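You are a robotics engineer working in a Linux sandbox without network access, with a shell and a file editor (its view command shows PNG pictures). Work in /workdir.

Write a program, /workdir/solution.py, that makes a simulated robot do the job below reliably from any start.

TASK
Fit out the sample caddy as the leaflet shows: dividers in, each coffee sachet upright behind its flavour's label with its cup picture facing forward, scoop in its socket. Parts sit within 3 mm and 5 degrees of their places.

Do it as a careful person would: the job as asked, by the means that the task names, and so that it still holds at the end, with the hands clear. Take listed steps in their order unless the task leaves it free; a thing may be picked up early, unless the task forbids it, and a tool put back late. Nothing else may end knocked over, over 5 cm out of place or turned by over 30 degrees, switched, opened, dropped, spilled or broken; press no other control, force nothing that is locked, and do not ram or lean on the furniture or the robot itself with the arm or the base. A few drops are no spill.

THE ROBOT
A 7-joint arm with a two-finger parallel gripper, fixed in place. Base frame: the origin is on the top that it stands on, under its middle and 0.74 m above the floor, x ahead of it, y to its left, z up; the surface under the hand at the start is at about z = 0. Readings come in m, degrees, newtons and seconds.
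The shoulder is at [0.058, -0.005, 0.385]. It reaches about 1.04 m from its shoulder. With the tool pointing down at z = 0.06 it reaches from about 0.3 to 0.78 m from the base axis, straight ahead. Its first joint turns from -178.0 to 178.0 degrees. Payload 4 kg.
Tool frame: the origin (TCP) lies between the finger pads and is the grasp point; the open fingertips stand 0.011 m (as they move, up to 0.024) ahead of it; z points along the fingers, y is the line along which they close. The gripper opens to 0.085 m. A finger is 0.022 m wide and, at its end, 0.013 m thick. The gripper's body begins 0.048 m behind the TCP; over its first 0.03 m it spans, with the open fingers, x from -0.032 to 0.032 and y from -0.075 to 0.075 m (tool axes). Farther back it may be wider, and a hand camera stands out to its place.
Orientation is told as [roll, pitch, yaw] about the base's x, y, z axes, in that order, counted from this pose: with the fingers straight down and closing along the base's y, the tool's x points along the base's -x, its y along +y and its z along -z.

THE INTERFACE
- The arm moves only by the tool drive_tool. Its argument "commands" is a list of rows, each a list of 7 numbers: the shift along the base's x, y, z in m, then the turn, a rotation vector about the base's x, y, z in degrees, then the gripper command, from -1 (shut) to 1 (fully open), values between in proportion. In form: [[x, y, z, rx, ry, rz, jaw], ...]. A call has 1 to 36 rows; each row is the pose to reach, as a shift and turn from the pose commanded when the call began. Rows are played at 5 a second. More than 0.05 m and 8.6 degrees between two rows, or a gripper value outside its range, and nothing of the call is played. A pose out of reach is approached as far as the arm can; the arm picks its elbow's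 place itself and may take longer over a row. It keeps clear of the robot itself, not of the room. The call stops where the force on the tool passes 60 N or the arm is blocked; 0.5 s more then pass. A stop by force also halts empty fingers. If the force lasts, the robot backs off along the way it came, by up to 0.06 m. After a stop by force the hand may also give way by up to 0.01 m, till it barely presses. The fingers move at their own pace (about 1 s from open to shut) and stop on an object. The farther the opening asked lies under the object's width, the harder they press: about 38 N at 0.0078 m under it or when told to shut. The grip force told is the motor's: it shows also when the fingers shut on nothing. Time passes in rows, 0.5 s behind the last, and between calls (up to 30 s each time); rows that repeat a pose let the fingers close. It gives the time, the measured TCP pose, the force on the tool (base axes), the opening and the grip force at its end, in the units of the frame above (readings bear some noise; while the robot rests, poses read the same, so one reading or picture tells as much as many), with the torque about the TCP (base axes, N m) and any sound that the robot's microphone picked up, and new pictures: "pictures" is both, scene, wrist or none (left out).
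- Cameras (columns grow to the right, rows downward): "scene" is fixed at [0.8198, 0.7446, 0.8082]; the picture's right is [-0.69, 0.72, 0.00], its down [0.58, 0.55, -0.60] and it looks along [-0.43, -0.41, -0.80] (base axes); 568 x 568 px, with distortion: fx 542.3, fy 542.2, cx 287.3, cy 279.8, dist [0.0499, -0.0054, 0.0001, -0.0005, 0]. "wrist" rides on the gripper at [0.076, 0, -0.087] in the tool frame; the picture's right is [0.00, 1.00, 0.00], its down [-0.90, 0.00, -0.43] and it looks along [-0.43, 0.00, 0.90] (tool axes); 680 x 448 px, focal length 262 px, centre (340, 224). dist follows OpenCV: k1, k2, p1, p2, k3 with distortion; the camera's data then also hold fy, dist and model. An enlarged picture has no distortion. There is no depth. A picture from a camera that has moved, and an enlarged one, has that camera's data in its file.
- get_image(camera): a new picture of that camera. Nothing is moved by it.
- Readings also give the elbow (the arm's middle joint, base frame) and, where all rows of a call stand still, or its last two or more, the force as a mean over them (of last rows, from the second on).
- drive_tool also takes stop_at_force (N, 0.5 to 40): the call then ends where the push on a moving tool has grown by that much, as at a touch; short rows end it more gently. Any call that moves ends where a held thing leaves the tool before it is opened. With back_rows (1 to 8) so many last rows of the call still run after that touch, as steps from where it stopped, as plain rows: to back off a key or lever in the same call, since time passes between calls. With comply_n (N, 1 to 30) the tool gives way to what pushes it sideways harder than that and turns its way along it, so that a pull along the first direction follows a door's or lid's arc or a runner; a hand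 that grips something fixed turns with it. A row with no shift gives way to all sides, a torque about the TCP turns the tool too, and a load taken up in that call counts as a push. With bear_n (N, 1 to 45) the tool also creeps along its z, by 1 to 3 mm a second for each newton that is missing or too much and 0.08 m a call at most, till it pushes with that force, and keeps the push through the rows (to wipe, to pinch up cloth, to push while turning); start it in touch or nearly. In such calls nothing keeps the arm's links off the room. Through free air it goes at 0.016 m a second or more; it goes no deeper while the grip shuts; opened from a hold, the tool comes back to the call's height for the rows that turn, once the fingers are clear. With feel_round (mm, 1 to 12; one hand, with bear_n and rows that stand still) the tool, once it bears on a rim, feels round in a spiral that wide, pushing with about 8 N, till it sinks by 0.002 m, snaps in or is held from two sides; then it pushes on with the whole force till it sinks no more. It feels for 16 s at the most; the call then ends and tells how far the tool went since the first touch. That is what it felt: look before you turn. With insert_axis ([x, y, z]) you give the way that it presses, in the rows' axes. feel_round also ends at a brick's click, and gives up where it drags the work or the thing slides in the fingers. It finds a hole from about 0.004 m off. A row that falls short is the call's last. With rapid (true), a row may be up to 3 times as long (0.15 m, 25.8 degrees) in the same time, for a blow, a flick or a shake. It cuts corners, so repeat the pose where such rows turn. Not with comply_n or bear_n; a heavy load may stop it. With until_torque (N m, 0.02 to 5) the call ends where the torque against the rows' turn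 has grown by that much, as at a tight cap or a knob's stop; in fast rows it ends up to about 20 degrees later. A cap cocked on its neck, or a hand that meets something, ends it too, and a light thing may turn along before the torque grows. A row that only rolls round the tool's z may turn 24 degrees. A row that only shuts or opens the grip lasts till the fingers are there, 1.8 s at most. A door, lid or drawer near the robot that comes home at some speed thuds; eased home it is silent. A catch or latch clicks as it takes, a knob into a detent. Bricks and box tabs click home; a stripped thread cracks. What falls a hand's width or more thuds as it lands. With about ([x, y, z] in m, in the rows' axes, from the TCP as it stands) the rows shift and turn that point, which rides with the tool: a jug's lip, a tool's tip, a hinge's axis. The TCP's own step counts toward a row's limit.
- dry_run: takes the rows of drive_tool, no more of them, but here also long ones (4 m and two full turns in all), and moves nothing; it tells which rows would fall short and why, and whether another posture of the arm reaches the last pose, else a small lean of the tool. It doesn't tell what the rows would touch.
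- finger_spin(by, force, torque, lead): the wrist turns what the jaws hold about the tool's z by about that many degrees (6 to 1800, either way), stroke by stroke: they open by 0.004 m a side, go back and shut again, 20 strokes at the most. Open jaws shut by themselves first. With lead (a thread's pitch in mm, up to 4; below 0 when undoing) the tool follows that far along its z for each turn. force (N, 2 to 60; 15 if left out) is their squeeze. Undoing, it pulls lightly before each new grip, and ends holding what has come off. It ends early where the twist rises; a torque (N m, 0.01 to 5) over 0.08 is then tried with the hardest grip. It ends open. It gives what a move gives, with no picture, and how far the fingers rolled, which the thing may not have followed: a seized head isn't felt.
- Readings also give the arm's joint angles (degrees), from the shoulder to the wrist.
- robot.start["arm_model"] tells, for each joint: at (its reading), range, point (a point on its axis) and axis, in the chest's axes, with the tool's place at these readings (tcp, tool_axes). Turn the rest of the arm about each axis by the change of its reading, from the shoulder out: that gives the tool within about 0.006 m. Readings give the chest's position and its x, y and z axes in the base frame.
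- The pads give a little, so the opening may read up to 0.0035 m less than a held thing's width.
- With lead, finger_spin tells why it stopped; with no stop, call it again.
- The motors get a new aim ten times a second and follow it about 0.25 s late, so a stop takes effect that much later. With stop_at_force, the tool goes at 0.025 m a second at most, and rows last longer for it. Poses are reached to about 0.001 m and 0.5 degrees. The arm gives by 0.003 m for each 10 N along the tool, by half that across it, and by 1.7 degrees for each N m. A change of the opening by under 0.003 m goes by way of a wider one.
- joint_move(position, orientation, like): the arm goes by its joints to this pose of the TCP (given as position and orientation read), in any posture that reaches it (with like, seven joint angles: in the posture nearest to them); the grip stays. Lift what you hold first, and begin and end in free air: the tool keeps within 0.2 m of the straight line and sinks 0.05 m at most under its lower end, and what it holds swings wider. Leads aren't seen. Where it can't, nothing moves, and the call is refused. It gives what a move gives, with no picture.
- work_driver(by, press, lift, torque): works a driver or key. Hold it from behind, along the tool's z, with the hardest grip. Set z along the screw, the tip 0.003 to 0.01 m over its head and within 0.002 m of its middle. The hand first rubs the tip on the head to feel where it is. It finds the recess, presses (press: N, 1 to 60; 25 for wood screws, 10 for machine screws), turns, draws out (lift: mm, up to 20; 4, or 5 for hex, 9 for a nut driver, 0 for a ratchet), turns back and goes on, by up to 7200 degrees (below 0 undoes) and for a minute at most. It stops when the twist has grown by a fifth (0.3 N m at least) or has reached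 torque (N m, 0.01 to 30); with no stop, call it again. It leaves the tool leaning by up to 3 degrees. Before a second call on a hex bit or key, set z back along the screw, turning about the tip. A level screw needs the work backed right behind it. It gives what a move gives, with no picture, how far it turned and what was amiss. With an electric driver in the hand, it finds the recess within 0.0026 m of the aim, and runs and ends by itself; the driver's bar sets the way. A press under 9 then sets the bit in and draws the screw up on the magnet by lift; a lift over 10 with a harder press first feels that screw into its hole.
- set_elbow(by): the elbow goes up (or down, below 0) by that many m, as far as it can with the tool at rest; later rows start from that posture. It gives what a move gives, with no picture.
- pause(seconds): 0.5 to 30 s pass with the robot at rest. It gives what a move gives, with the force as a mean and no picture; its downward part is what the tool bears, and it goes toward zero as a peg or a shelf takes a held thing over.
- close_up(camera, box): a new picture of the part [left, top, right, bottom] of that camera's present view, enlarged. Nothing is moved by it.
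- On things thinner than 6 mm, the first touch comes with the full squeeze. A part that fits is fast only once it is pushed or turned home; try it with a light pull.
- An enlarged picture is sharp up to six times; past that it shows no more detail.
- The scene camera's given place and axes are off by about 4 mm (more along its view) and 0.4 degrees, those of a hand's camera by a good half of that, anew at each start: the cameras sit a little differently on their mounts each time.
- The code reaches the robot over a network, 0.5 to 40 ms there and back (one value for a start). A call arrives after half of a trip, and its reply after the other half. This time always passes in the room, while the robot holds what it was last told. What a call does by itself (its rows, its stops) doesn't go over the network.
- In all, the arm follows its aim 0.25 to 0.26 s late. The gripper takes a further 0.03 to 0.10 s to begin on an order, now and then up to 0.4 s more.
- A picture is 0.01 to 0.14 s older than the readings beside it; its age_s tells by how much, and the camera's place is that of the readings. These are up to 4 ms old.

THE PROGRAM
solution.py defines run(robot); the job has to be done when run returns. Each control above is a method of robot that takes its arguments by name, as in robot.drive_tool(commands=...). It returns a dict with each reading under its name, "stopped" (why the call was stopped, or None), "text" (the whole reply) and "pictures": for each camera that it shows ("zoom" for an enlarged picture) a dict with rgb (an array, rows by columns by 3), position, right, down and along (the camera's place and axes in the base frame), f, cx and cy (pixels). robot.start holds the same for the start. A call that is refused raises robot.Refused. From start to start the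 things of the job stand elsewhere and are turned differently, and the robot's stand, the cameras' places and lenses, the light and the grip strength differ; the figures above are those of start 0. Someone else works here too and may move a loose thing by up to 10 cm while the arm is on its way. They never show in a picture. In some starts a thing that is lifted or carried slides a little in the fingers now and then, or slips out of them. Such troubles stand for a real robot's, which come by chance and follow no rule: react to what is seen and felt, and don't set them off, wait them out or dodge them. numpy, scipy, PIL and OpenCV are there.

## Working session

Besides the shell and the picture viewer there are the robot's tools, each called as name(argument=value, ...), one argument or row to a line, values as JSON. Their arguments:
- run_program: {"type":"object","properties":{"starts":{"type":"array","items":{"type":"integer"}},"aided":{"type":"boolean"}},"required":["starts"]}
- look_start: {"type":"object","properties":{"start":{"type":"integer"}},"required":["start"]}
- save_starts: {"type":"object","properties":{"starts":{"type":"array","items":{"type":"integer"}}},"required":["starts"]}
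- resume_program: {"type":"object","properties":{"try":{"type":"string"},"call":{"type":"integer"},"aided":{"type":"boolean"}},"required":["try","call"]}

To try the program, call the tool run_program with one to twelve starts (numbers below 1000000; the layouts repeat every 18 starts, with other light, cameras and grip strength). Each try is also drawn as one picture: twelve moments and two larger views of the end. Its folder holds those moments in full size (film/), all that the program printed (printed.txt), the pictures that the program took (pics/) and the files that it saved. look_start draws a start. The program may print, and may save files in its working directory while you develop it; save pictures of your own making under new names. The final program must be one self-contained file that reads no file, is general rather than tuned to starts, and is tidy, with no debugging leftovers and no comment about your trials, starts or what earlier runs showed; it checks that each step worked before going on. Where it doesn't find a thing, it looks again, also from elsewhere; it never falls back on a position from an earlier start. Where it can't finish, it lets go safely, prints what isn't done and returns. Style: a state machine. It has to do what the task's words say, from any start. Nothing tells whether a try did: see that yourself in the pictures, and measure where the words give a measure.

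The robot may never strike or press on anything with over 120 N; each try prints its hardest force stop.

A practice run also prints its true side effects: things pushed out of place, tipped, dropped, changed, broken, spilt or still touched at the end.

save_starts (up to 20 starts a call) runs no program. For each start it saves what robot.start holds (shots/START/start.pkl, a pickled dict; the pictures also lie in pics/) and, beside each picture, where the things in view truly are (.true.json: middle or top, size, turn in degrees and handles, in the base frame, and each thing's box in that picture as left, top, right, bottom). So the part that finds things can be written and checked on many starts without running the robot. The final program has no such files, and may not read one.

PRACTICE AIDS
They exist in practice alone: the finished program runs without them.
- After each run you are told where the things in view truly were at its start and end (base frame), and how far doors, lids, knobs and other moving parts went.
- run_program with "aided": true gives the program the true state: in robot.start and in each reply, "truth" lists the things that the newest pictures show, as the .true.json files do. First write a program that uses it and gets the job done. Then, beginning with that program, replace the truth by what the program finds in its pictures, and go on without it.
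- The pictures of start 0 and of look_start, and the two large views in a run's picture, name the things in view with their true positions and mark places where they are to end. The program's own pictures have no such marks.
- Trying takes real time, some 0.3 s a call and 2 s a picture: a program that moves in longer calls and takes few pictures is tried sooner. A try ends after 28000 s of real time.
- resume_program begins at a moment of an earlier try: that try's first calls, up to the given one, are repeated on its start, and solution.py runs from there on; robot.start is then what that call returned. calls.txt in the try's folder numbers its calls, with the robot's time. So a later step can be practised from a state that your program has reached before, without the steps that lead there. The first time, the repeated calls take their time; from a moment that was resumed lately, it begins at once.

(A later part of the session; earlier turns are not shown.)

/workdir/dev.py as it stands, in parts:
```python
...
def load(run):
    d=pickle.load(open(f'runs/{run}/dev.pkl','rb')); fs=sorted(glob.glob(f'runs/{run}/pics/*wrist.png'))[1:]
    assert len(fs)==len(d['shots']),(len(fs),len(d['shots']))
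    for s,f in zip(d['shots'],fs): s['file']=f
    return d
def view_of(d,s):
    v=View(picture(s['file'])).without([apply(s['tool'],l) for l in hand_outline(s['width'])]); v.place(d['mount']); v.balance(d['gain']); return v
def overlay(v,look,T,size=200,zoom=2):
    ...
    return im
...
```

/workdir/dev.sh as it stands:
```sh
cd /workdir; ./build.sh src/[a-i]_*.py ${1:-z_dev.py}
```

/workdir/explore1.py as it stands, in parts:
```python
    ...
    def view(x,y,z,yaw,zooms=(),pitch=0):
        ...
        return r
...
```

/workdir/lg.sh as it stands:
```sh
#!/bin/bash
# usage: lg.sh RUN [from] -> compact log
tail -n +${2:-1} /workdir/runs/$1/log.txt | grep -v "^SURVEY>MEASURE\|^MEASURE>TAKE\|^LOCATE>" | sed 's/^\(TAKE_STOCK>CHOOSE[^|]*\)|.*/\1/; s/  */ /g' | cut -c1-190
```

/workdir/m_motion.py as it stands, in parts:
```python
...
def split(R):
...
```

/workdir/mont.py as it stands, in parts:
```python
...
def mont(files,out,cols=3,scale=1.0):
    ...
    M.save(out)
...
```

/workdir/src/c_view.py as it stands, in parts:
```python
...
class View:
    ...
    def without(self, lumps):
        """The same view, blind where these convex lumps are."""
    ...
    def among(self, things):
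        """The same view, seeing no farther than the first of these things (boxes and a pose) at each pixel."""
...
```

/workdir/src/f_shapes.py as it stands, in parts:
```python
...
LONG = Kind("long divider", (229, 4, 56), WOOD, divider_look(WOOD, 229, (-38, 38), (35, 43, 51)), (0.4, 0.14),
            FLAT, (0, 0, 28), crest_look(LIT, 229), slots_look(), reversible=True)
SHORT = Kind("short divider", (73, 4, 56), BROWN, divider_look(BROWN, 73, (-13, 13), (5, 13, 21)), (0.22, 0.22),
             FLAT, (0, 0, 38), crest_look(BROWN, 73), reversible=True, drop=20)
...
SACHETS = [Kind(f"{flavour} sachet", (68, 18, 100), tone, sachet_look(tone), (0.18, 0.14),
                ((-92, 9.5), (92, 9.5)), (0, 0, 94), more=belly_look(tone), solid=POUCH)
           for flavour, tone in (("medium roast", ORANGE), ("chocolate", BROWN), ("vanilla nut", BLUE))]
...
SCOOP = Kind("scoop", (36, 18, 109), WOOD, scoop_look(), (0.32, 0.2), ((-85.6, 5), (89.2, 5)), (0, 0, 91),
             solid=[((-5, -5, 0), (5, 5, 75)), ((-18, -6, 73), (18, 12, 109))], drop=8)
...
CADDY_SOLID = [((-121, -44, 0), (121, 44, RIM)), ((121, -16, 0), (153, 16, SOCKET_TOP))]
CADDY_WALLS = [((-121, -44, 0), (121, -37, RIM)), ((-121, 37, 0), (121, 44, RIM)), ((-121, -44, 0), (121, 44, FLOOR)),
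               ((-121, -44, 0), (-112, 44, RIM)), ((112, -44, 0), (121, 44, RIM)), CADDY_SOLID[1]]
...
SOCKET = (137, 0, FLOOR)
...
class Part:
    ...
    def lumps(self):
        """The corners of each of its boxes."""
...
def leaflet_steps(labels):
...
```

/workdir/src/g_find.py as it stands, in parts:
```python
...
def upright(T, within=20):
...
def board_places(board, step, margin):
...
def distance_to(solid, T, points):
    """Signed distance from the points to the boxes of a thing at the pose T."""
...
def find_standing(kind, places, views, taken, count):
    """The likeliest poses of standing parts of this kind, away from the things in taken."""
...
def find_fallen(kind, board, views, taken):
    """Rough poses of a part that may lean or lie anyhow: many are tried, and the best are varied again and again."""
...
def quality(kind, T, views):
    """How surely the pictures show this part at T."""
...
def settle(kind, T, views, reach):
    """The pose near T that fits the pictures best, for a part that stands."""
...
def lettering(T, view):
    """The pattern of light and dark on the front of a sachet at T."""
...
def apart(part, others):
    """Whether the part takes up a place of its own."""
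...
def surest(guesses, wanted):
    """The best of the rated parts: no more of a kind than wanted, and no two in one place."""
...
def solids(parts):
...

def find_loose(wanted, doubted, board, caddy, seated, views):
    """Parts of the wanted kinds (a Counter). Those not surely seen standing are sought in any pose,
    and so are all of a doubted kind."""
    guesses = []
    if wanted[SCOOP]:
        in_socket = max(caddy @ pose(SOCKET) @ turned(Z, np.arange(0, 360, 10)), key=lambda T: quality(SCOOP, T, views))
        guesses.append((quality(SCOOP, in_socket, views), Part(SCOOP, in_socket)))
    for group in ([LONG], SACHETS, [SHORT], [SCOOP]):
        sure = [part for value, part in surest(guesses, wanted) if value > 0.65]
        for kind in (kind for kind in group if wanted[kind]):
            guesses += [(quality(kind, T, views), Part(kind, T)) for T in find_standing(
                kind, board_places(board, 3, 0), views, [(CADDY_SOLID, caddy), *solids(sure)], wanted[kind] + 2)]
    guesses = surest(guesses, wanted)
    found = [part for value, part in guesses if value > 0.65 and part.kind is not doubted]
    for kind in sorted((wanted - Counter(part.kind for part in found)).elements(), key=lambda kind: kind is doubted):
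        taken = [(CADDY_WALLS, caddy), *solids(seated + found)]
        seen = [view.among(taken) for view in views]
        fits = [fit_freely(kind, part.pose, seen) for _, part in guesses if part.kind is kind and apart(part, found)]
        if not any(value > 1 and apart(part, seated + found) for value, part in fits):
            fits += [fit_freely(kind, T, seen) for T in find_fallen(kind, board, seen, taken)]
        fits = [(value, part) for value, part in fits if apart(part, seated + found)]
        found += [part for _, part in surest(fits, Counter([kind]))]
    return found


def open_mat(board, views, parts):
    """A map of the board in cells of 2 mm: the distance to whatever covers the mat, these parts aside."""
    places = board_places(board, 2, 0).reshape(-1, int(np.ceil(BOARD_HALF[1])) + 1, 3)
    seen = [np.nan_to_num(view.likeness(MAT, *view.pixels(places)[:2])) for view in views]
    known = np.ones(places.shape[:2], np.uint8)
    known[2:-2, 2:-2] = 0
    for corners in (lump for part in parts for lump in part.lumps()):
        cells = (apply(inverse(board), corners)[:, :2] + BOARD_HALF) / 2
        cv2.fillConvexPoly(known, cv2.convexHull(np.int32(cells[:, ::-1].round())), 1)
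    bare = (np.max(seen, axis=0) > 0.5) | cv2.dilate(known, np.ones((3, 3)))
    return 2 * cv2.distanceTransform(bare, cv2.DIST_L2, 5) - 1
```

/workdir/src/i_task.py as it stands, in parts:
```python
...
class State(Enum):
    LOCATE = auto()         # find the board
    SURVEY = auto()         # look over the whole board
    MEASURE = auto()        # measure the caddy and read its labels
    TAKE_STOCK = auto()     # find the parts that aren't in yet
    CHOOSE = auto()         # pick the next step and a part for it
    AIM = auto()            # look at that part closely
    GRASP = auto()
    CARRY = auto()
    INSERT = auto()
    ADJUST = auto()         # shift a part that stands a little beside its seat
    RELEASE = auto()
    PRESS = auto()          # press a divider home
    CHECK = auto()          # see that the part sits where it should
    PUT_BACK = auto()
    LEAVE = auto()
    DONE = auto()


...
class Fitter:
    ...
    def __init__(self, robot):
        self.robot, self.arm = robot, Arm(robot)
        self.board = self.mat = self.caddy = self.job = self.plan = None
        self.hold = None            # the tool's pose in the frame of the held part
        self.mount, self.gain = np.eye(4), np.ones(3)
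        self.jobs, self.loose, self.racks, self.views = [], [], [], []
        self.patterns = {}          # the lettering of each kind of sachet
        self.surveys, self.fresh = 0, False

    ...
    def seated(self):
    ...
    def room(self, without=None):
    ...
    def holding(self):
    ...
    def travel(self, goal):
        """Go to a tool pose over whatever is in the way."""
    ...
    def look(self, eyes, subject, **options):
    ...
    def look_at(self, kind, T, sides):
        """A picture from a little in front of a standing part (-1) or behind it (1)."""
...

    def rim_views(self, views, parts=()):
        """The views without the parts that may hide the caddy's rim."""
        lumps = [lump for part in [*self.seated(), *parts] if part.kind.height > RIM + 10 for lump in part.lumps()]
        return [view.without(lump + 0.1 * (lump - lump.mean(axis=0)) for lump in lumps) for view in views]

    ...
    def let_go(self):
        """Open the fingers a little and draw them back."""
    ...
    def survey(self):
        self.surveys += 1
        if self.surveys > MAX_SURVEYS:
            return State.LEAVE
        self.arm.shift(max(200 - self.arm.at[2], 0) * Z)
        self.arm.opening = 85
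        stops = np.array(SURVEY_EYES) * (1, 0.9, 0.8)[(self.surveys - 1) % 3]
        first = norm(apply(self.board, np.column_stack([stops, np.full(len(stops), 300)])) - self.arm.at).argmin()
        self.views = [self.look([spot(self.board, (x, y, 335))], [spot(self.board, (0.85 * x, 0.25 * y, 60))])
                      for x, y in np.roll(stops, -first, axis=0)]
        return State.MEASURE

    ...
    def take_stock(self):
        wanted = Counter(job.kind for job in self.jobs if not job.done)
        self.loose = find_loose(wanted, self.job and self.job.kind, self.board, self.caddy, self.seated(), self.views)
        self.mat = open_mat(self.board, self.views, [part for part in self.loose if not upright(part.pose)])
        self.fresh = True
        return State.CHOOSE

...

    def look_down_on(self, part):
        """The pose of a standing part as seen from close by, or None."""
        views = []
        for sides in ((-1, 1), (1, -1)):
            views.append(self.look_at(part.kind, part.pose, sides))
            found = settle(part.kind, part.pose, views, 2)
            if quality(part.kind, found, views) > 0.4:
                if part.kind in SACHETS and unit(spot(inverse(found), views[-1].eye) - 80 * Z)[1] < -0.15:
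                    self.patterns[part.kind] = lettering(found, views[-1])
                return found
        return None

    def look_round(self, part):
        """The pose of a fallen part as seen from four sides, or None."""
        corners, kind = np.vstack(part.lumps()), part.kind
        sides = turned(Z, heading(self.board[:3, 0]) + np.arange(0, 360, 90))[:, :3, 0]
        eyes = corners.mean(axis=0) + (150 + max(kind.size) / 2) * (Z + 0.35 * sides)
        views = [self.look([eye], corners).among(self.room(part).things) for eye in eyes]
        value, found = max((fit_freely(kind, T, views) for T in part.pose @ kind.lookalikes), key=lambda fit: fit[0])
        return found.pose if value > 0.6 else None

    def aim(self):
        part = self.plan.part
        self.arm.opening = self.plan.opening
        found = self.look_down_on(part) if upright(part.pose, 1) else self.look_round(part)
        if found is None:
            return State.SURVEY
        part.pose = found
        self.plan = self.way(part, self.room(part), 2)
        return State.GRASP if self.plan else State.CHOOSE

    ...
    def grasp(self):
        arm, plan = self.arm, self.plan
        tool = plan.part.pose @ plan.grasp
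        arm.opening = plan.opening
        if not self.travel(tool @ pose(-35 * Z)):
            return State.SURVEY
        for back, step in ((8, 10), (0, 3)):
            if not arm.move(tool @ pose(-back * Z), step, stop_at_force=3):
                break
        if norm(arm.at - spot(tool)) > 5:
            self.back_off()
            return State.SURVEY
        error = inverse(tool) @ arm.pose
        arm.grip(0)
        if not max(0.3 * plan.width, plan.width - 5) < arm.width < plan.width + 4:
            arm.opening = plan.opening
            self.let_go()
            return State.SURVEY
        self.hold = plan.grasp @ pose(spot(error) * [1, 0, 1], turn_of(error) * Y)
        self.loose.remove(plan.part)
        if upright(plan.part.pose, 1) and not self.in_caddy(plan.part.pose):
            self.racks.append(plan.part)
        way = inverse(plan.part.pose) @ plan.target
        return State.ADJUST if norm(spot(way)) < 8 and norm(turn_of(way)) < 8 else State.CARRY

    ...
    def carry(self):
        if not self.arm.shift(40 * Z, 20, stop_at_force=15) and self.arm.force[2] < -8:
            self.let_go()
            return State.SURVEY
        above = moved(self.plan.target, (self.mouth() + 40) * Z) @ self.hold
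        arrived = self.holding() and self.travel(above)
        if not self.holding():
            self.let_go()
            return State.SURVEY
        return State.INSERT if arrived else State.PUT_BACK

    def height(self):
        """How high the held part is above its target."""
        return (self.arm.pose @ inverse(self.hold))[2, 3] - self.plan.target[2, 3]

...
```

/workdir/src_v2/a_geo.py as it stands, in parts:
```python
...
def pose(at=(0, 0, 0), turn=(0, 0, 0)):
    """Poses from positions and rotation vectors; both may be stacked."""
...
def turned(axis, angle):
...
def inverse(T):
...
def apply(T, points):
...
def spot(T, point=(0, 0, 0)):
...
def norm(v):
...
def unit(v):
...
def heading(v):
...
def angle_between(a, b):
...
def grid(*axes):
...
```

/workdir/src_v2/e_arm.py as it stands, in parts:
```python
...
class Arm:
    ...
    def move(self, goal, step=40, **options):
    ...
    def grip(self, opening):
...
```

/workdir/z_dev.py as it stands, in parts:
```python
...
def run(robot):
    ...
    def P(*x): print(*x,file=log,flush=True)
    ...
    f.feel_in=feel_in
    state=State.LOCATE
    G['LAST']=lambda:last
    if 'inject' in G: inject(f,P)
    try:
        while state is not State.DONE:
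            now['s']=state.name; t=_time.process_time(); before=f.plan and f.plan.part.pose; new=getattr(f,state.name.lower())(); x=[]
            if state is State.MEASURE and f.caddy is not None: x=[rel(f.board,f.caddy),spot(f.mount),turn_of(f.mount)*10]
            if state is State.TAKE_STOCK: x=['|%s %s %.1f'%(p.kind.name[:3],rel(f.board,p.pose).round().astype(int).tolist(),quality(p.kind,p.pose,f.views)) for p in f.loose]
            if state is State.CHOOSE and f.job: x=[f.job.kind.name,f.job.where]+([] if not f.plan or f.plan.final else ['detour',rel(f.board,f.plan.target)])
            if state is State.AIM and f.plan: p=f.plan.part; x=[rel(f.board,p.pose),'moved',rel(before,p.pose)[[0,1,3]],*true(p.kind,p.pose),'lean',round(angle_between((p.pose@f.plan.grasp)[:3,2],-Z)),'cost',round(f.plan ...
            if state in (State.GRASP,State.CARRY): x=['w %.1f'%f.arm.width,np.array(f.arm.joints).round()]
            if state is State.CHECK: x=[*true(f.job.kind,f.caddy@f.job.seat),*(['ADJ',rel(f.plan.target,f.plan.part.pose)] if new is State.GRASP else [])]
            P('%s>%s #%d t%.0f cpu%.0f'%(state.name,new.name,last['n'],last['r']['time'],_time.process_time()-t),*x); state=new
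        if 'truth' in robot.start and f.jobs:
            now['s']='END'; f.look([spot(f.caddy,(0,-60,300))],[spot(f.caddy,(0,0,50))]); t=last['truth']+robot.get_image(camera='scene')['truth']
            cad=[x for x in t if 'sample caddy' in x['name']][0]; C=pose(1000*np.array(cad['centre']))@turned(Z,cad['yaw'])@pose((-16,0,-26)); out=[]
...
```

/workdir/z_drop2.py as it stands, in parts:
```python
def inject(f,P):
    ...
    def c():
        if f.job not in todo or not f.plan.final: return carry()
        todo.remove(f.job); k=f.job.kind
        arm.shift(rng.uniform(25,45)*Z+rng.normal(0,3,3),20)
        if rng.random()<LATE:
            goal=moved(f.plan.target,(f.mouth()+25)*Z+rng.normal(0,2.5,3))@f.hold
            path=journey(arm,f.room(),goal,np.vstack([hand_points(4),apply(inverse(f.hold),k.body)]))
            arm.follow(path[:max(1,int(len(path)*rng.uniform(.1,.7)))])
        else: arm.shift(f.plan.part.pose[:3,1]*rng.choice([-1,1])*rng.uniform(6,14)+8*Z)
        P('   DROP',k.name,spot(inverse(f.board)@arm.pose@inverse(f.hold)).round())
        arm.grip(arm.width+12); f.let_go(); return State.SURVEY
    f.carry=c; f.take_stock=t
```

```bash
cd /workdir && python3 - <<'EOF'
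def sub(p,a,b,n=1):
    s=open(p).read(); assert s.count(a)>=1,(p,a); open(p,'w').write(s.replace(a,b) if n==0 else s.replace(a,b,n))
def between(p,a,b,new):
    s=open(p).read(); i=s.index(a); j=s.index(b,i); open(p,'w').write(s[:i]+new+s[j:])
p='src/g_find.py'
between(p,'def find_loose(','def open_mat(','''def find_one(kind, hints, board, caddy, others, views):
    """One more part of this kind in any pose (a list of one, or empty), near the hinted poses or anywhere.
    A wooden part is first sought beside the caddy, whose own wood is easily taken for it."""
    taken, fits = [(CADDY_WALLS, caddy), *solids(others)], []
    seen = [view.among(taken) for view in views]
    beside = [view.without(apply(caddy, grid(*zip(*box))) for box in CADDY_SOLID) for view in seen]

    def fit(starts, pictures):
        for value, part in (fit_freely(kind, T, pictures) for T in starts):
            sunk = np.mean(distance_to(CADDY_SOLID, caddy, apply(part.pose, kind.body)) < 2)
            if apart(part, others) and (kind in SACHETS or sunk < 0.5):
                fits.append((value, part))
        return any(value > 0.9 for value, _ in fits)

    for pictures in [seen] if kind in SACHETS else [beside, seen]:
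        if fit(hints, pictures) or fit(find_fallen(kind, board, pictures, taken), pictures):
            break
    return [part for _, part in surest(fits, Counter([kind]))]


def find_loose(wanted, doubted, board, caddy, seated, views):
    """Parts of the wanted kinds (a Counter). Once a kind is in doubt, its parts and all that aren't seen standing
    are sought in any pose."""
    guesses = []
    for group in ([LONG], SACHETS, [SHORT], [SCOOP]):
        sure = [part for value, part in surest(guesses, wanted) if value > 0.65]
        for kind in (kind for kind in group if wanted[kind]):
            guesses += [(quality(kind, T, views), Part(kind, T)) for T in find_standing(
                kind, board_places(board, 3, 0), views, [(CADDY_SOLID, caddy), *solids(sure)], wanted[kind] + 2)]
    standing = [part for _, part in surest(guesses, wanted)]
    found = [part for part in standing if part.kind is not doubted]
    if doubted is SCOOP:
        in_socket = max(caddy @ pose(SOCKET) @ turned(Z, np.arange(0, 360, 10)), key=lambda T: quality(SCOOP, T, views))
        found += [Part(SCOOP, in_socket)] * int(quality(SCOOP, in_socket, views) > 0.5)
    for kind in (wanted - Counter(part.kind for part in found)).elements() if doubted else ():
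        hints = [part.pose for part in standing if part.kind is kind and apart(part, found)]
        found += find_one(kind, hints, board, caddy, seated + found, views)
    return found


''')
p='src/i_task.py'
between(p,'    def look_down_on(','    def look_round(','''    def look_down_on(self, kind, T):
        """The pose of a standing part as seen from close by, or None."""
        views = []
        for sides in ((-1, 1), (1, -1)):
            views.append(self.look_at(kind, T, sides))
            found = settle(kind, T, views, 2)
            if quality(kind, found, views) > 0.4:
                if kind in SACHETS and unit(spot(inverse(found), views[-1].eye) - 80 * Z)[1] < -0.15:
                    self.patterns[kind] = lettering(found, views[-1])
                return found
        return None

''')
sub(p,'''        found = self.look_down_on(part) if upright(part.pose, 1) else self.look_round(part)
''','''        found = part.pose if upright(part.pose, 1) else self.look_round(part)
        if found is not None and upright(found, 1):
            found = self.look_down_on(part.kind, found)
''')
EOF
cat > t_surv.py <<'EOF'
exec(open('dev.py').read())
def surveys(run):
    d=load(run); groups=[]; prev=None
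    for s in d['shots']:
        if s['state'] in('SURVEY','MEASURE'):
            if prev not in ('SURVEY','MEASURE') or (prev=='MEASURE' and s['state']=='SURVEY'): groups.append([])
            groups[-1].append(s)
        prev=s['state']
    return d,groups
def test(run,k,quiet=False):
    d,groups=surveys(run); g=groups[k]; views=[view_of(d,s) for s in g]; jobs=leaflet_steps(SACHETS)
    for j,x in zip(jobs,g[0]['done']): j.done=x
    doubted=None if g[0]['job'] is None else jobs[g[0]['job']].kind
    wanted=Counter(j.kind for j in jobs if not j.done); seated=[Part(j.kind,d['caddy']@j.seat) for j in jobs if j.done]
    truth={(t['name'],tuple(t['centre'])):t for s in g for t in s['truth']}.values()
    t0=time.time(); found=find_loose(wanted,doubted,d['board'],d['caddy'],seated,views); out=[]
    for p in found:
        c=spot(p.pose,(0,3*(p.kind is SCOOP),p.kind.height/2)); l=[t for t in truth if p.kind.name in t['name']]
        t=min(l,key=lambda t:norm(1000*np.array(t['centre'])-c)); e=norm(1000*np.array(t['centre'])-c); a=angle_between(p.pose[:3,2],Z)
        if e>3 or a>0.5 or t['tilt']>2: out.append('%s %s err %.0f tilt %.0f/%d'%(p.kind.name[:5],spot(inverse(d['board']),c).round(),e,a,t['tilt']))
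    print(run,k,'doubt',doubted and doubted.name[:5],'t%.0f'%(time.time()-t0),'missing',[k.name[:5] for k in (wanted-Counter(p.kind for p in found)).elements()],out,flush=True)
    return d,views,found,seated,truth
if __name__=='__main__':
    for a in sys.argv[1:]:
        run,*ks=a.split(':')
        for k in map(int,ks) if ks else range(len(surveys(run)[1])): test(run,k)
EOF
(timeout 570 python3 t_surv.py 030_start111:1:3:4 030_start110:1:2 > /tmp/o1 2>&1 & timeout 570 python3 t_surv.py 030_start113:0:1:2 030_start112:1:3 > /tmp/o2 2>&1; wait); cat /tmp/o1 /tmp/o2
```

```text
030_start111 1 doubt long  t189 missing [] []
030_start111 3 doubt short t125 missing [] ['short [-348.   69.    2.] err 1 tilt 90/90', 'mediu [-206.  112.   47.] err 4 tilt 4/0']
030_start111 4 doubt short t92 missing [] ['short [-349.   69.    2.] err 0 tilt 90/90', 'choco [ 35. 205.  14.] err 275 tilt 65/0']
030_start110 1 doubt long  t119 missing [] []
030_start110 2 doubt short t19 missing [] []
030_start113 0 doubt None t40 missing ['scoop'] []
030_start113 1 doubt long  t157 missing [] ['scoop [286. -67.   9.] err 3 tilt 89/90']
030_start113 2 doubt short t32 missing [] ['scoop [283. -60.  55.] err 46 tilt 0/90']
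030_start112 1 doubt long  t108 missing [] []
030_start112 3 doubt short t27 missing [] []
```

```bash
cd /workdir && for s in 110 111 112 113; do grep -h "^TAKE_STOCK" runs/030_start$s/log.txt | head -1 | sed 's/, 0\]/]/g' ; done; cat > /tmp/a.py <<'EOF'
exec(open('t_surv.py').read().split("if __name__")[0])
d,g=surveys('030_start111'); views=[view_of(d,s) for s in g[4]]
print([spot(inverse(d['board']),v.eye).round().tolist() for v in views])
T=d['board']@pose((-205,-110,0)); k=SACHETS[1]
print(quality(k,settle(k,T,views,2),views))
mont([overlay(v,k.look,T,200,1.5 and 2) for v in views[:8]],'/tmp/m.png',4,.8)
EOF
python3 /tmp/a.py
```

```text
TAKE_STOCK>CHOOSE #25 t36 cpu26 |van [-206, -3, 0, 0] 2.2 |cho [214, -3, 0, -180] 2.0 |van [213, 53, 0, 0] 1.8 |med [-206, -58, 0, -180] 1.4 |lon [-1, 113, 0, 0] 1.4 |van [214, -112, 0, 0] 1.3 |cho [-206, 52, 0, 0] 1.3 |med [214, -57, 0, 0] 1.3 |lon [-2, 63, 0, 0] 1.2 |cho [-207, -113, 0, 0] 1.1 |sho [-306, -73, 0, -90] 1.0 |sho [-307, 67, 0, -90] 0.9 |sco [308, -52, 0, -1] 0.9 |med [-206, 108, 0, 1] 0.8
TAKE_STOCK>CHOOSE #25 t43 cpu71 |van [-206, 0, 0, 0] 2.3 |cho [214, 1, 0, -180] 1.8 |van [214, 56, 0, 0] 1.8 |cho [-206, 56, 0, 0] 1.4 |sho [-306, -69, 0, -90] 1.4 |lon [-1, 66, 0, 180] 1.2 |med [-206, -54, 0, 180] 1.1 |cho [-206, -109, 0, -1] 1.1 |med [213, -54, 0, 0] 1.1 |lon [-1, 116, 0, -180] 1.1 |van [214, -109, 0, 1] 1.0 |sco [309, -49, 0, 0] 1.0 |sho [-307, 71, 0, -90] 0.7 |med [-207, 111, 0, -1] 0.5
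TAKE_STOCK>CHOOSE #25 t37 cpu27 |van [-207, 1, 0, 0] 2.1 |van [214, 58, 0, 0] 1.9 |cho [-207, 56, 0, 0] 1.6 |cho [214, 4, 0, -180] 1.5 |med [-207, -54, 0, -180] 1.3 |lon [-2, 67, 0, -180] 1.2 |lon [-2, 117, 0, -180] 1.1 |van [214, -106, 0, 1] 1.0 |sco [309, -46, 0, -1] 1.0 |med [214, -51, 0, 0] 1.0 |sho [-307, -69, 0, -90] 1.0 |cho [-206, -109, 0, 0] 1.0 |sho [-308, 71, 0, -90] 0.7 |med [-207, 112, 0, 0] 0.7
TAKE_STOCK>CHOOSE #25 t39 cpu112 |van [-205, 0, 0, 0] 2.1 |van [215, 53, 0, 0] 1.7 |cho [215, -2, 0, 180] 1.6 |cho [-205, 54, 0, 0] 1.5 |med [-205, -56, 0, 180] 1.2 |van [215, -112, 0, 0] 1.2 |lon [0, 64, 0, 180] 1.2 |med [215, -57, 0, 0] 1.1 |sho [-305, -70, 0, -90] 1.1 |lon [0, 114, 0, 180] 1.0 |cho [-205, -111, 0, -1] 0.9 |sho [-306, 70, 0, -90] 0.8 |med [-206, 111, 0, -2] 0.5 |sco [276, -16, 5, 48, 92] 1.0
[[-119.0, -125.0, 335.0], [115.0, -129.0, 334.0], [285.0, -98.0, 333.0], [284.0, 63.0, 334.0], [114.0, 107.0, 332.0], [-118.0, 109.0, 334.0], [-288.0, 63.0, 332.0], [-249.0, -59.0, 364.0], [-28.0, -76.0, 298.0], [-6.0, -202.0, 255.0], [18.0, -76.0, 329.0]]
1.439804236485791
```

View /tmp/m.png

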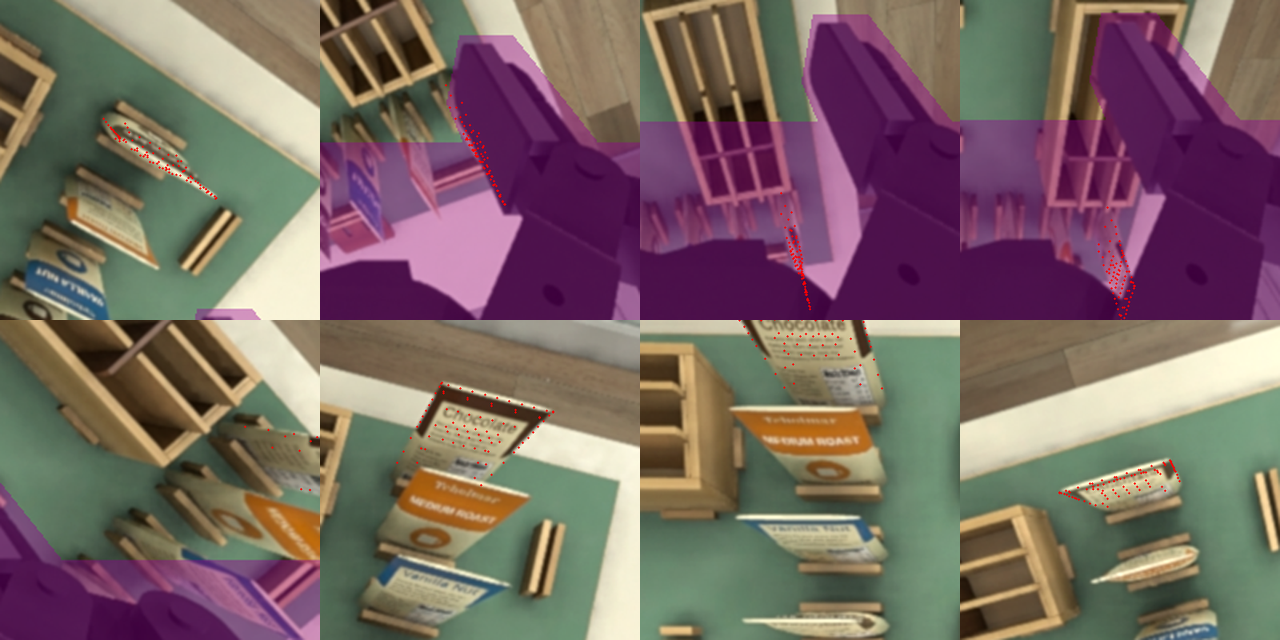

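```bash
cd /workdir && python3 - <<'EOF'
def sub(p,a,b,n=1):
    s=open(p).read(); assert s.count(a)>=1,(p,a); open(p,'w').write(s.replace(a,b) if n==0 else s.replace(a,b,n))
def between(p,a,b,new):
    s=open(p).read(); i=s.index(a); j=s.index(b,i); open(p,'w').write(s[:i]+new+s[j:])
p='src/g_find.py'
sub(p,'''    return [part for _, part in surest(fits, Counter([kind]))]
''','''    return [part for value, part in surest(fits, Counter([kind])) if value > 0.55]
''')
between(p,'def find_loose(','def open_mat(','''def find_loose(wanted, doubted, known, board, caddy, seated, views):
    """Parts of the wanted kinds (a Counter), starting with the places of the known ones.
    Those that aren't seen standing, and all of a doubted kind, are sought in any pose."""
    guesses = [Part(part.kind, settle(part.kind, part.pose, views, 2)) for part in known if upright(part.pose, 1)]
    guesses = [(quality(part.kind, part.pose, views), part) for part in guesses]
    for group in ([LONG], SACHETS, [SHORT], [SCOOP]):
        sure = [part for value, part in surest(guesses, wanted) if value > 0.65]
        for kind, count in (wanted - Counter(part.kind for part in sure)).items():
            if kind in group:
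                guesses += [(quality(kind, T, views), Part(kind, T)) for T in find_standing(
                    kind, board_places(board, 3, 0), views, [(CADDY_SOLID, caddy), *solids(sure)], count + 2)]
    standing = [part for _, part in surest(guesses, wanted)]
    found = [part for part in standing if part.kind is not doubted]
    if doubted is SCOOP:
        in_socket = max(caddy @ pose(SOCKET) @ turned(Z, np.arange(0, 360, 10)), key=lambda T: quality(SCOOP, T, views))
        found += [Part(SCOOP, in_socket)] * int(quality(SCOOP, in_socket, views) > 0.5)
    for kind in (wanted - Counter(part.kind for part in found)).elements():
        hints = [part.pose for part in standing + known if part.kind is kind and apart(part, found)]
        found += find_one(kind, hints, board, caddy, seated + found, views)
    return found


''')
sub(p,'''        for value, part in (fit_freely(kind, T, pictures) for T in starts):
            sunk = np.mean(distance_to(CADDY_SOLID, caddy, apply(part.pose, kind.body)) < 2)
            if apart(part, others) and (kind in SACHETS or sunk < 0.5):
                fits.append((value, part))
        return any(value > 0.9 for value, _ in fits)
''','''        for value, part in (fit_freely(kind, T, pictures) for T in starts):
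            sunk = np.mean(distance_to(CADDY_SOLID, caddy, apply(part.pose, kind.body)) < 2)
            if apart(part, others) and (kind in SACHETS or sunk < 0.5):
                fits.append((value, part))
        return any(value > 0.9 for value, _ in fits)
''')
p='src/i_task.py'
sub(p,'''        self.jobs, self.loose, self.racks, self.views = [], [], [], []
''','''        self.jobs, self.loose, self.racks, self.views = [], [], [], []
        self.closeups = []          # pictures of a place where something has fallen
''')
sub(p,'''    def rim_views(''','''    def look_about(self, points):
        """Pictures of these points from four sides, which the next survey uses too."""
        sides = turned(Z, heading(self.board[:3, 0]) + np.arange(0, 360, 90))[:, :3, 0]
        eyes = points.mean(axis=0) + (160 + np.ptp(points, axis=0).max() / 2) * (Z + 0.35 * sides)
        self.closeups = [self.look([eye], points) for eye in eyes]

    def rim_views(''')
sub(p,'''        self.views = [self.look([spot(self.board, (x, y, 335))], [spot(self.board, (0.85 * x, 0.25 * y, 60))])
                      for x, y in np.roll(stops, -first, axis=0)]
''','''        self.views, self.closeups = self.closeups, []
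        self.views += [self.look([spot(self.board, (x, y, 335))], [spot(self.board, (0.85 * x, 0.25 * y, 60))])
                       for x, y in np.roll(stops, -first, axis=0)]
''')
sub(p,'''        self.loose = find_loose(wanted, self.job and self.job.kind, self.board, self.caddy, self.seated(), self.views)''','''        doubted, known = self.job and self.job.kind, self.loose + self.racks[-1:]
        self.loose = find_loose(wanted, doubted, known, self.board, self.caddy, self.seated(), self.views)''')
between(p,'''        corners, kind = np.vstack(part.lumps()), part.kind''','''        return found.pose if value''','''        self.look_about(np.vstack(part.lumps()))
        views = [view.among(self.room(part).things) for view in self.closeups]
        fits = [fit_freely(part.kind, T, views) for T in part.pose @ part.kind.lookalikes]
        value, found = max(fits, key=lambda fit: fit[0])
''')
sub(p,'''        arm.opening = plan.opening
        if not self.travel(tool''','''        arm.opening, self.closeups = plan.opening, []
        if not self.travel(tool''')
sub(p,'''        if not self.holding():
            self.let_go()
            return State.SURVEY
        return State.INSERT''','''        if not self.holding():
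            return State.LOOK_BELOW
        return State.INSERT''')
sub(p,'''    def height(self):''','''    def look_below(self):
        """The part has left the fingers: look at the place under the hand."""
        below = spot(self.arm.pose @ inverse(self.hold), self.plan.part.kind.middle) * [1, 1, 0]
        self.let_go()
        self.look_about(below + grid([-40, 40], [-40, 40], [45]))
        return State.SURVEY

    def height(self):''')
sub(p,'''    INSERT = auto()
''','''    LOOK_BELOW = auto()     # see where a part has gone that slipped out
    INSERT = auto()
''')
sub(p,'''                self.let_go()
                return State.CHECK if self.plan.final else State.SURVEY
''','''                if not self.plan.final:
                    return State.LOOK_BELOW
                self.let_go()
                return State.CHECK
''')
p='z_drop2.py'
sub(p,'''        P('   DROP\'''','''        if rng.random()<TILT: c0=spot(arm.pose); arm.move(pose(c0)@turned(f.plan.part.pose[:3,0] if 0 else (arm.pose@inverse(f.hold))[:3,0],rng.choice([-1,1])*rng.uniform(8,20))@pose(-c0)@arm.pose)
        P('   DROP\'''')
sub(p,"arm.grip(arm.width+12); f.let_go(); return State.SURVEY","arm.grip(arm.width+12); return State.LOOK_BELOW")
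p='t_surv.py'
sub(p,"find_loose(wanted,doubted,d['board']","find_loose(wanted,doubted,[],d['board']")
p='z_dev.py'
sub(p,"if state is State.TAKE_STOCK: x=","if state is State.TAKE_STOCK: shots[-1]['loose']=[(p.kind.name,p.pose) for p in f.loose]; x=")
EOF
cat > z_mode.py <<'EOF'
SEED=1; LATE=0.2; TILT=1
def PICK(rng,J): return [J[rng.integers(2)],J[2+rng.integers(2)]], J[4:]
EOF
./build.sh src/[a-i]_*.py z_drop2.py z_mode.py z_dev.py
```

```text
1658 /workdir/solution.py
```

run_program(
  starts=[114,115,116,117],
  aided=true,
)

```text
start 114: the program ran to its end; ended at 539 s after 233 calls; force stops 0; side effects: none; picture: runs/031_start114/film.png
truly, at the start (base frame, m): long divider middle [0.36, 0.295, 0.036], turned 180.0 degrees; long divider middle [0.36, 0.245, 0.036], turned 180.0 degrees; short divider middle [0.665, 0.43, 0.036], turned -90.0 degrees; short divider middle [0.665, 0.29, 0.036], turned -90.0 degrees; medium roast sachet middle [0.565, 0.25, 0.058], turned 180.0 degrees; medium roast sachet middle [0.145, 0.415, 0.058], turned 180.0 degrees; medium roast sachet middle [0.565, 0.415, 0.058], turned 0.0 degrees; chocolate sachet middle [0.565, 0.47, 0.058], turned 180.0 degrees; chocolate sachet middle [0.145, 0.36, 0.058], turned 0.0 degrees; chocolate sachet middle [0.565, 0.305, 0.058], turned 180.0 degrees; vanilla nut sachet middle [0.565, 0.36, 0.058], turned 180.0 degrees; vanilla nut sachet middle [0.145, 0.305, 0.058], turned 180.0 degrees; vanilla nut sachet middle [0.145, 0.47, 0.058], turned 180.0 degrees; coffee scoop middle [0.05, 0.407, 0.063], turned 180.0 degrees; caddy leaflet middle [0.417, 0.032, 0.133], turned -173.0 degrees; caddy board middle [0.36, 0.36, 0.019], turned 180.0 degrees
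truly, at the end (base frame, m): long divider middle [0.365, 0.423, 0.042], turned -180.0 degrees; long divider middle [0.305, 0.443, 0.069], turned 89.0 degrees; short divider middle [0.665, 0.43, 0.036], turned -90.0 degrees; short divider middle [0.665, 0.29, 0.036], turned -90.0 degrees; medium roast sachet middle [0.565, 0.25, 0.058], turned 180.0 degrees; medium roast sachet middle [0.145, 0.415, 0.058], turned 180.0 degrees; medium roast sachet middle [0.565, 0.415, 0.058], turned 0.0 degrees; chocolate sachet middle [0.565, 0.47, 0.058], turned 180.0 degrees; chocolate sachet middle [0.145, 0.36, 0.058], turned 0.0 degrees; chocolate sachet middle [0.565, 0.305, 0.058], turned 180.0 degrees; vanilla nut sachet middle [0.565, 0.36, 0.058], turned 180.0 degrees; vanilla nut sachet middle [0.145, 0.305, 0.058], turned 180.0 degrees; vanilla nut sachet middle [0.145, 0.47, 0.058], turned 180.0 degrees; coffee scoop middle [0.05, 0.407, 0.063], turned 180.0 degrees; sample caddy middle [0.349, 0.435, 0.034], turned -180.0 degrees; caddy board middle [0.36, 0.36, 0.019], turned 180.0 degrees

start 115: the program ran to its end; ended at 285 s after 122 calls; force stops 0; side effects: none; picture: runs/031_start115/film.png
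truly, at the start (base frame, m): long divider middle [0.31, 0.245, 0.036], turned 180.0 degrees; long divider middle [0.31, 0.195, 0.036], turned 180.0 degrees; short divider middle [0.615, 0.38, 0.036], turned -90.0 degrees; short divider middle [0.615, 0.24, 0.036], turned -90.0 degrees; medium roast sachet middle [0.515, 0.2, 0.058], turned 180.0 degrees; medium roast sachet middle [0.095, 0.365, 0.058], turned 180.0 degrees; medium roast sachet middle [0.515, 0.365, 0.058], turned 0.0 degrees; chocolate sachet middle [0.515, 0.42, 0.058], turned 180.0 degrees; chocolate sachet middle [0.095, 0.31, 0.058], turned 0.0 degrees; chocolate sachet middle [0.515, 0.255, 0.058], turned 180.0 degrees; vanilla nut sachet middle [0.515, 0.31, 0.058], turned 180.0 degrees; vanilla nut sachet middle [0.095, 0.255, 0.058], turned 180.0 degrees; vanilla nut sachet middle [0.095, 0.42, 0.058], turned 180.0 degrees; coffee scoop middle [0.0, 0.357, 0.063], turned 180.0 degrees; caddy leaflet middle [0.391, 0.012, 0.133], turned 176.0 degrees
truly, at the end (base frame, m): long divider middle [0.309, 0.207, 0.034], turned -180.0 degrees; long divider middle [0.31, 0.193, 0.036], turned 180.0 degrees; short divider middle [0.615, 0.38, 0.036], turned -90.0 degrees; short divider middle [0.615, 0.24, 0.036], turned -90.0 degrees; medium roast sachet middle [0.515, 0.2, 0.058], turned 180.0 degrees; medium roast sachet middle [0.095, 0.365, 0.058], turned 180.0 degrees; medium roast sachet middle [0.515, 0.365, 0.058], turned 0.0 degrees; chocolate sachet middle [0.515, 0.42, 0.058], turned 180.0 degrees; chocolate sachet middle [0.095, 0.31, 0.058], turned 0.0 degrees; chocolate sachet middle [0.515, 0.255, 0.058], turned 180.0 degrees; vanilla nut sachet middle [0.515, 0.31, 0.058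], turned 180.0 degrees; vanilla nut sachet middle [0.095, 0.255, 0.058], turned 180.0 degrees; vanilla nut sachet middle [0.095, 0.42, 0.058], turned 180.0 degrees; coffee scoop middle [0.0, 0.357, 0.063], turned 180.0 degrees; sample caddy middle [0.299, 0.385, 0.034], turned 180.0 degrees; caddy board middle [0.31, 0.31, 0.019], turned 180.0 degrees

start 116: the program ran to its end; ended at 499 s after 248 calls; force stops 0; side effects: none; picture: runs/031_start116/film.png
truly, at the start (base frame, m): long divider middle [0.295, 0.44, 0.036], turned 90.0 degrees; long divider middle [0.245, 0.44, 0.036], turned 90.0 degrees; short divider middle [0.43, 0.135, 0.036], turned -180.0 degrees; short divider middle [0.29, 0.135, 0.036], turned -180.0 degrees; medium roast sachet middle [0.25, 0.235, 0.058], turned 90.0 degrees; medium roast sachet middle [0.415, 0.655, 0.058], turned 90.0 degrees; medium roast sachet middle [0.415, 0.235, 0.058], turned -90.0 degrees; chocolate sachet middle [0.47, 0.235, 0.058], turned 90.0 degrees; chocolate sachet middle [0.36, 0.655, 0.058], turned -90.0 degrees; chocolate sachet middle [0.305, 0.235, 0.058], turned 90.0 degrees; vanilla nut sachet middle [0.36, 0.235, 0.058], turned 90.0 degrees; vanilla nut sachet middle [0.305, 0.655, 0.058], turned 90.0 degrees; vanilla nut sachet middle [0.47, 0.655, 0.058], turned 90.0 degrees; coffee scoop middle [0.407, 0.75, 0.063], turned 90.0 degrees; caddy leaflet middle [0.041, 0.502, 0.133], turned 85.0 degrees; caddy board middle [0.36, 0.44, 0.019], turned 90.0 degrees
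truly, at the end (base frame, m): long divider middle [0.422, 0.435, 0.042], turned 90.0 degrees; long divider middle [0.448, 0.435, 0.042], turned 90.0 degrees; short divider middle [0.435, 0.473, 0.042], turned -180.0 degrees; short divider middle [0.435, 0.397, 0.042], turned 180.0 degrees; medium roast sachet middle [0.25, 0.235, 0.058], turned 90.0 degrees; medium roast sachet middle [0.415, 0.655, 0.058], turned 90.0 degrees; medium roast sachet middle [0.414, 0.235, 0.058], turned -90.0 degrees; chocolate sachet middle [0.47, 0.235, 0.058], turned 90.0 degrees; chocolate sachet middle [0.36, 0.655, 0.058], turned -90.0 degrees; chocolate sachet middle [0.305, 0.235, 0.058], turned 90.0 degrees; vanilla nut sachet middle [0.36, 0.235, 0.058], turned 90.0 degrees; vanilla nut sachet middle [0.305, 0.655, 0.058], turned 90.0 degrees; vanilla nut sachet middle [0.47, 0.655, 0.058], turned 90.0 degrees; coffee scoop middle [0.407, 0.75, 0.063], turned 90.0 degrees; sample caddy middle [0.435, 0.451, 0.034], turned 90.0 degrees; caddy board middle [0.36, 0.44, 0.019], turned 90.0 degrees

start 117: the program ran to its end; ended at 362 s after 179 calls; force stops 0; side effects: none; picture: runs/031_start117/film.png
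truly, at the start (base frame, m): long divider middle [0.36, 0.295, 0.036], turned 180.0 degrees; long divider middle [0.36, 0.245, 0.036], turned 180.0 degrees; short divider middle [0.665, 0.43, 0.036], turned -90.0 degrees; short divider middle [0.665, 0.29, 0.036], turned -90.0 degrees; medium roast sachet middle [0.565, 0.25, 0.058], turned 180.0 degrees; medium roast sachet middle [0.145, 0.415, 0.058], turned 180.0 degrees; medium roast sachet middle [0.565, 0.415, 0.058], turned 0.0 degrees; chocolate sachet middle [0.565, 0.47, 0.058], turned 180.0 degrees; chocolate sachet middle [0.145, 0.36, 0.058], turned 0.0 degrees; chocolate sachet middle [0.565, 0.305, 0.058], turned 180.0 degrees; vanilla nut sachet middle [0.565, 0.36, 0.058], turned 180.0 degrees; vanilla nut sachet middle [0.145, 0.305, 0.058], turned 180.0 degrees; vanilla nut sachet middle [0.145, 0.47, 0.058], turned 180.0 degrees; coffee scoop middle [0.05, 0.407, 0.063], turned 180.0 degrees; sample caddy middle [0.349, 0.435, 0.034], turned 180.0 degrees; caddy board middle [0.36, 0.36, 0.019], turned 180.0 degrees
truly, at the end (base frame, m): long divider middle [0.361, 0.341, 0.01], turned 180.0 degrees; long divider middle [0.365, 0.422, 0.042], turned -180.0 degrees; short divider middle [0.665, 0.43, 0.036], turned -90.0 degrees; short divider middle [0.665, 0.29, 0.036], turned -90.0 degrees; medium roast sachet middle [0.565, 0.25, 0.058], turned 180.0 degrees; medium roast sachet middle [0.145, 0.415, 0.058], turned 180.0 degrees; medium roast sachet middle [0.565, 0.415, 0.058], turned 0.0 degrees; chocolate sachet middle [0.565, 0.47, 0.058], turned 180.0 degrees; chocolate sachet middle [0.145, 0.36, 0.058], turned 0.0 degrees; chocolate sachet middle [0.565, 0.305, 0.058],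 turned 180.0 degrees; vanilla nut sachet middle [0.565, 0.36, 0.058], turned 180.0 degrees; vanilla nut sachet middle [0.145, 0.305, 0.058], turned 180.0 degrees; vanilla nut sachet middle [0.145, 0.47, 0.058], turned 180.0 degrees; coffee scoop middle [0.05, 0.407, 0.063], turned 180.0 degrees; sample caddy middle [0.349, 0.435, 0.034], turned -180.0 degrees; caddy board middle [0.36, 0.36, 0.019], turned 180.0 degrees
```

```bash
cd /workdir; cat > dl.sh <<'EOF'
#!/bin/bash
# usage: dl.sh NNN -> what happened from each drop or loss to the next finished job
for d in /workdir/runs/$1_start*; do echo "== $(basename $d)"; /workdir/lg.sh $(basename $d) | awk '/DROP|LOOK_BELOW|>SURVEY|Traceback/{on=1} on{print} /^CHECK>CHOOSE/{on=0} /^FINAL/{if(!on)print}' | grep -v "^RELEASE>CH\|^GRASP>CARRY\|^CARRY>INSERT\|^INSERT>REL\|^CARRY>LOOK\|^LEAVE\|^PRESS>CH" | sed 's/ cpu[0-9] / /; s/BAD-[0-9][0-9][0-9]*[.][0-9]\/[0-9]*/-/g; s/ lean/ ln/; s/ calls [0-9]* F.*//' | cut -c1-160; done
EOF
chmod +x dl.sh; ./dl.sh 031
```

```text
== 031_start114
 DROP long divider [ 5. 140. 48.]
LOOK_BELOW>SURVEY #68 t140 cpu1
 FALLEN long divider [ 4. 117. 17.] tilt 90
 TRUE [('long ', [4, 118, 16], 90)]
TAKE_STOCK>CHOOSE #92 t185 cpu43 
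CHOOSE>AIM #92 t185 long divider front grooves detour [-93. -33.4 114.1 90.1 90. ]
AIM>GRASP #100 t224 [ 3.7 145.6 18.2 0.1 90.9] moved [0. 0.6 0. ] true-est [-0.2 -1.8 -0.5] -0.0 90 ln 38 cost 247
 low [-7.7 1.2 -0.4] aim [0. 0.] end 0
CHOOSE>AIM #114 t254 long divider front grooves
AIM>SURVEY #122 t266 [-93. -33.4 114.1 90.1 90. ] moved [0. 0. 0.] true-est [ 49.9 -61.1 -3.2] 2.0 90 ln 60 cost 79
 FALLEN long divider [-68. -90. 61.] tilt 89
 TRUE [('long ', [-68, -89, 59], 90)]
TAKE_STOCK>CHOOSE #146 t303 cpu42 
CHOOSE>AIM #146 t303 long divider front grooves detour [ 26.5 -32.7 114.1 90.3 90. ]
AIM>GRASP #154 t342 [-95.6 -91. 59.9 -87.6 89.5] moved [0.2 0.3 0.8] true-est [-0.4 1.3 -0.7] -0.3 90 ln 49 cost 256
 ! joint_move 157 None None [ 57.5 36.7 17.7 67.7 -10.8 77. 51.1]
 low [ 0.4 -0.3 0.4] aim [0. 0.] end 0
CHOOSE>AIM #171 t384 long divider front grooves
AIM>SURVEY #179 t393 [ 26.5 -32.7 114.1 90.3 90. ] moved [ 0. 0. -0.] true-est [ 0.5 -6.4 0. ] -0.2 90 ln 54 cost 63
 TRUE [('long ', [55, -39, 113], 90)]
TAKE_STOCK>CHOOSE #204 t438 cpu134 
CHOOSE>SURVEY #204 t438 long divider front grooves
 TRUE [('long ', [55, -40, 113], 90)]
TAKE_STOCK>CHOOSE #229 t506 cpu50 
CHOOSE>LEAVE #229 t506 long divider front grooves
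FINAL 0.0/0 - - - - - - - - - - - - - rss 678 caddy [ -
== 031_start115
 DROP long divider [ 3. 94. 39.]
LOOK_BELOW>SURVEY #46 t88 cpu1
 FALLEN long divider [ -0. 106. 35.] tilt 30
 TRUE [('long ', [1, 103, 26], 25), ('long ', [0, 117, 28], 5)]
TAKE_STOCK>CHOOSE #70 t123 cpu142 
CHOOSE>SURVEY #70 t123 long divider back grooves
 FALLEN long divider [ 0. 102. 27.] tilt 23
 TRUE [('long ', [1, 103, 26], 25), ('long ', [0, 117, 28], 5)]
TAKE_STOCK>CHOOSE #94 t187 cpu108 
CHOOSE>SURVEY #94 t187 long divider back grooves
 FALLEN long divider [ 0. 102. 27.] tilt 22
 TRUE [('long ', [1, 103, 26], 25), ('long ', [0, 117, 28], 5)]
TAKE_STOCK>CHOOSE #118 t252 cpu130 
CHOOSE>LEAVE #118 t252 long divider back grooves
FINAL - - - - - - - - - - - - - - rss 592 
== 031_start116
 DROP long divider [-2. 62. 50.]
LOOK_BELOW>SURVEY #45 t86 cpu1
 TRUE []
TAKE_STOCK>CHOOSE #69 t120 cpu139 
CHOOSE>AIM #69 t120 long divider back grooves
AIM>GRASP #71 t154 [-2.4 64.6 0. -0.1 0. ] moved [0.4 0.4 0. ] true-est [0.1 0. 0. ] 0.0 0 ln 0 cost 2
 low [-0.4 0.1 6.5] aim [0. 0.1] end 0
RELEASE>PRESS #88 t181 cpu0
CHECK>CHOOSE #94 t191 true-est [0.2 0.6 0. ] -0.1 0
 DROP short divider [-172. -67. 123.]
LOOK_BELOW>SURVEY #166 t305 cpu1
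 FALLEN short divider [ 39. 240. 73.] tilt 108
 TRUE [('short', [-176, -69, 98], 20)]
TAKE_STOCK>CHOOSE #190 t340 cpu44 
CHOOSE>SURVEY #190 t340 short divider right slots
 FALLEN short divider [-176. -68. 99.] tilt 20
 TRUE [('short', [-175, -69, 98], 20)]
TAKE_STOCK>CHOOSE #215 t420 cpu34 
CHOOSE>AIM #215 t420 short divider right slots
AIM>GRASP #223 t459 [-166.1 -65.3 72.5 -91.4 19.8] moved [ 0.5 0.4 -0.2] true-est [ 0.7 -0.2 -0.7] 0.4 20 ln 20 cost 14
 low [-0.7 0.4 6.5] aim [-0. -0.1] end 0
RELEASE>PRESS #238 t487 cpu0
CHECK>CHOOSE #244 t496 true-est [-0.4 -0.1 0. ] -0.0 0
FINAL 0.0/0 0.0/0 0.0/0 0.0/0 - - - - - - - - - - rss 599 caddy [ -5. -74.9 0. 0. 0.
== 031_start117
 DROP long divider [ 2. 52. 57.]
LOOK_BELOW>SURVEY #45 t90 cpu1
 FALLEN long divider [ 0. 19. 2.] tilt 90
 TRUE [('long ', [0, 19, 2], 90)]
TAKE_STOCK>CHOOSE #70 t136 cpu115 
CHOOSE>AIM #70 t136 long divider back grooves
AIM>GRASP #72 t170 [ 0.5 114.6 0. -179.6 0. ] moved [-0.1 -0.4 0.3] true-est [-0.3 -0.1 0. ] -0.1 0 ln 18 cost 35
 low [ 0.1 -0.3 -0.1] aim [0.1 0.2] end 0
CHECK>CHOOSE #101 t211 true-est [ 0.4 0.1 -0. ] 0.0 0
CHOOSE>SURVEY #101 t211 long divider front grooves
 FALLEN long divider [-0. 20. 2.] tilt 90
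 TRUE [('long ', [0, 21, 2], 90)]
TAKE_STOCK>CHOOSE #125 t246 
CHOOSE>SURVEY #125 t246 long divider front grooves
 FALLEN long divider [-0. 18. 2.] tilt 90
 TRUE [('long ', [0, 18, 2], 90)]
TAKE_STOCK>CHOOSE #150 t298 cpu11 
CHOOSE>SURVEY #150 t298 long divider front grooves
 FALLEN long divider [-0. 19. 2.] tilt 90
 TRUE [('long ', [0, 19, 2], 90)]
TAKE_STOCK>CHOOSE #175 t347 cpu11 
CHOOSE>LEAVE #175 t347 long divider front grooves
FINAL 0.0/0 - - - - - - - - - - - - - rss 610 caddy [ -
```

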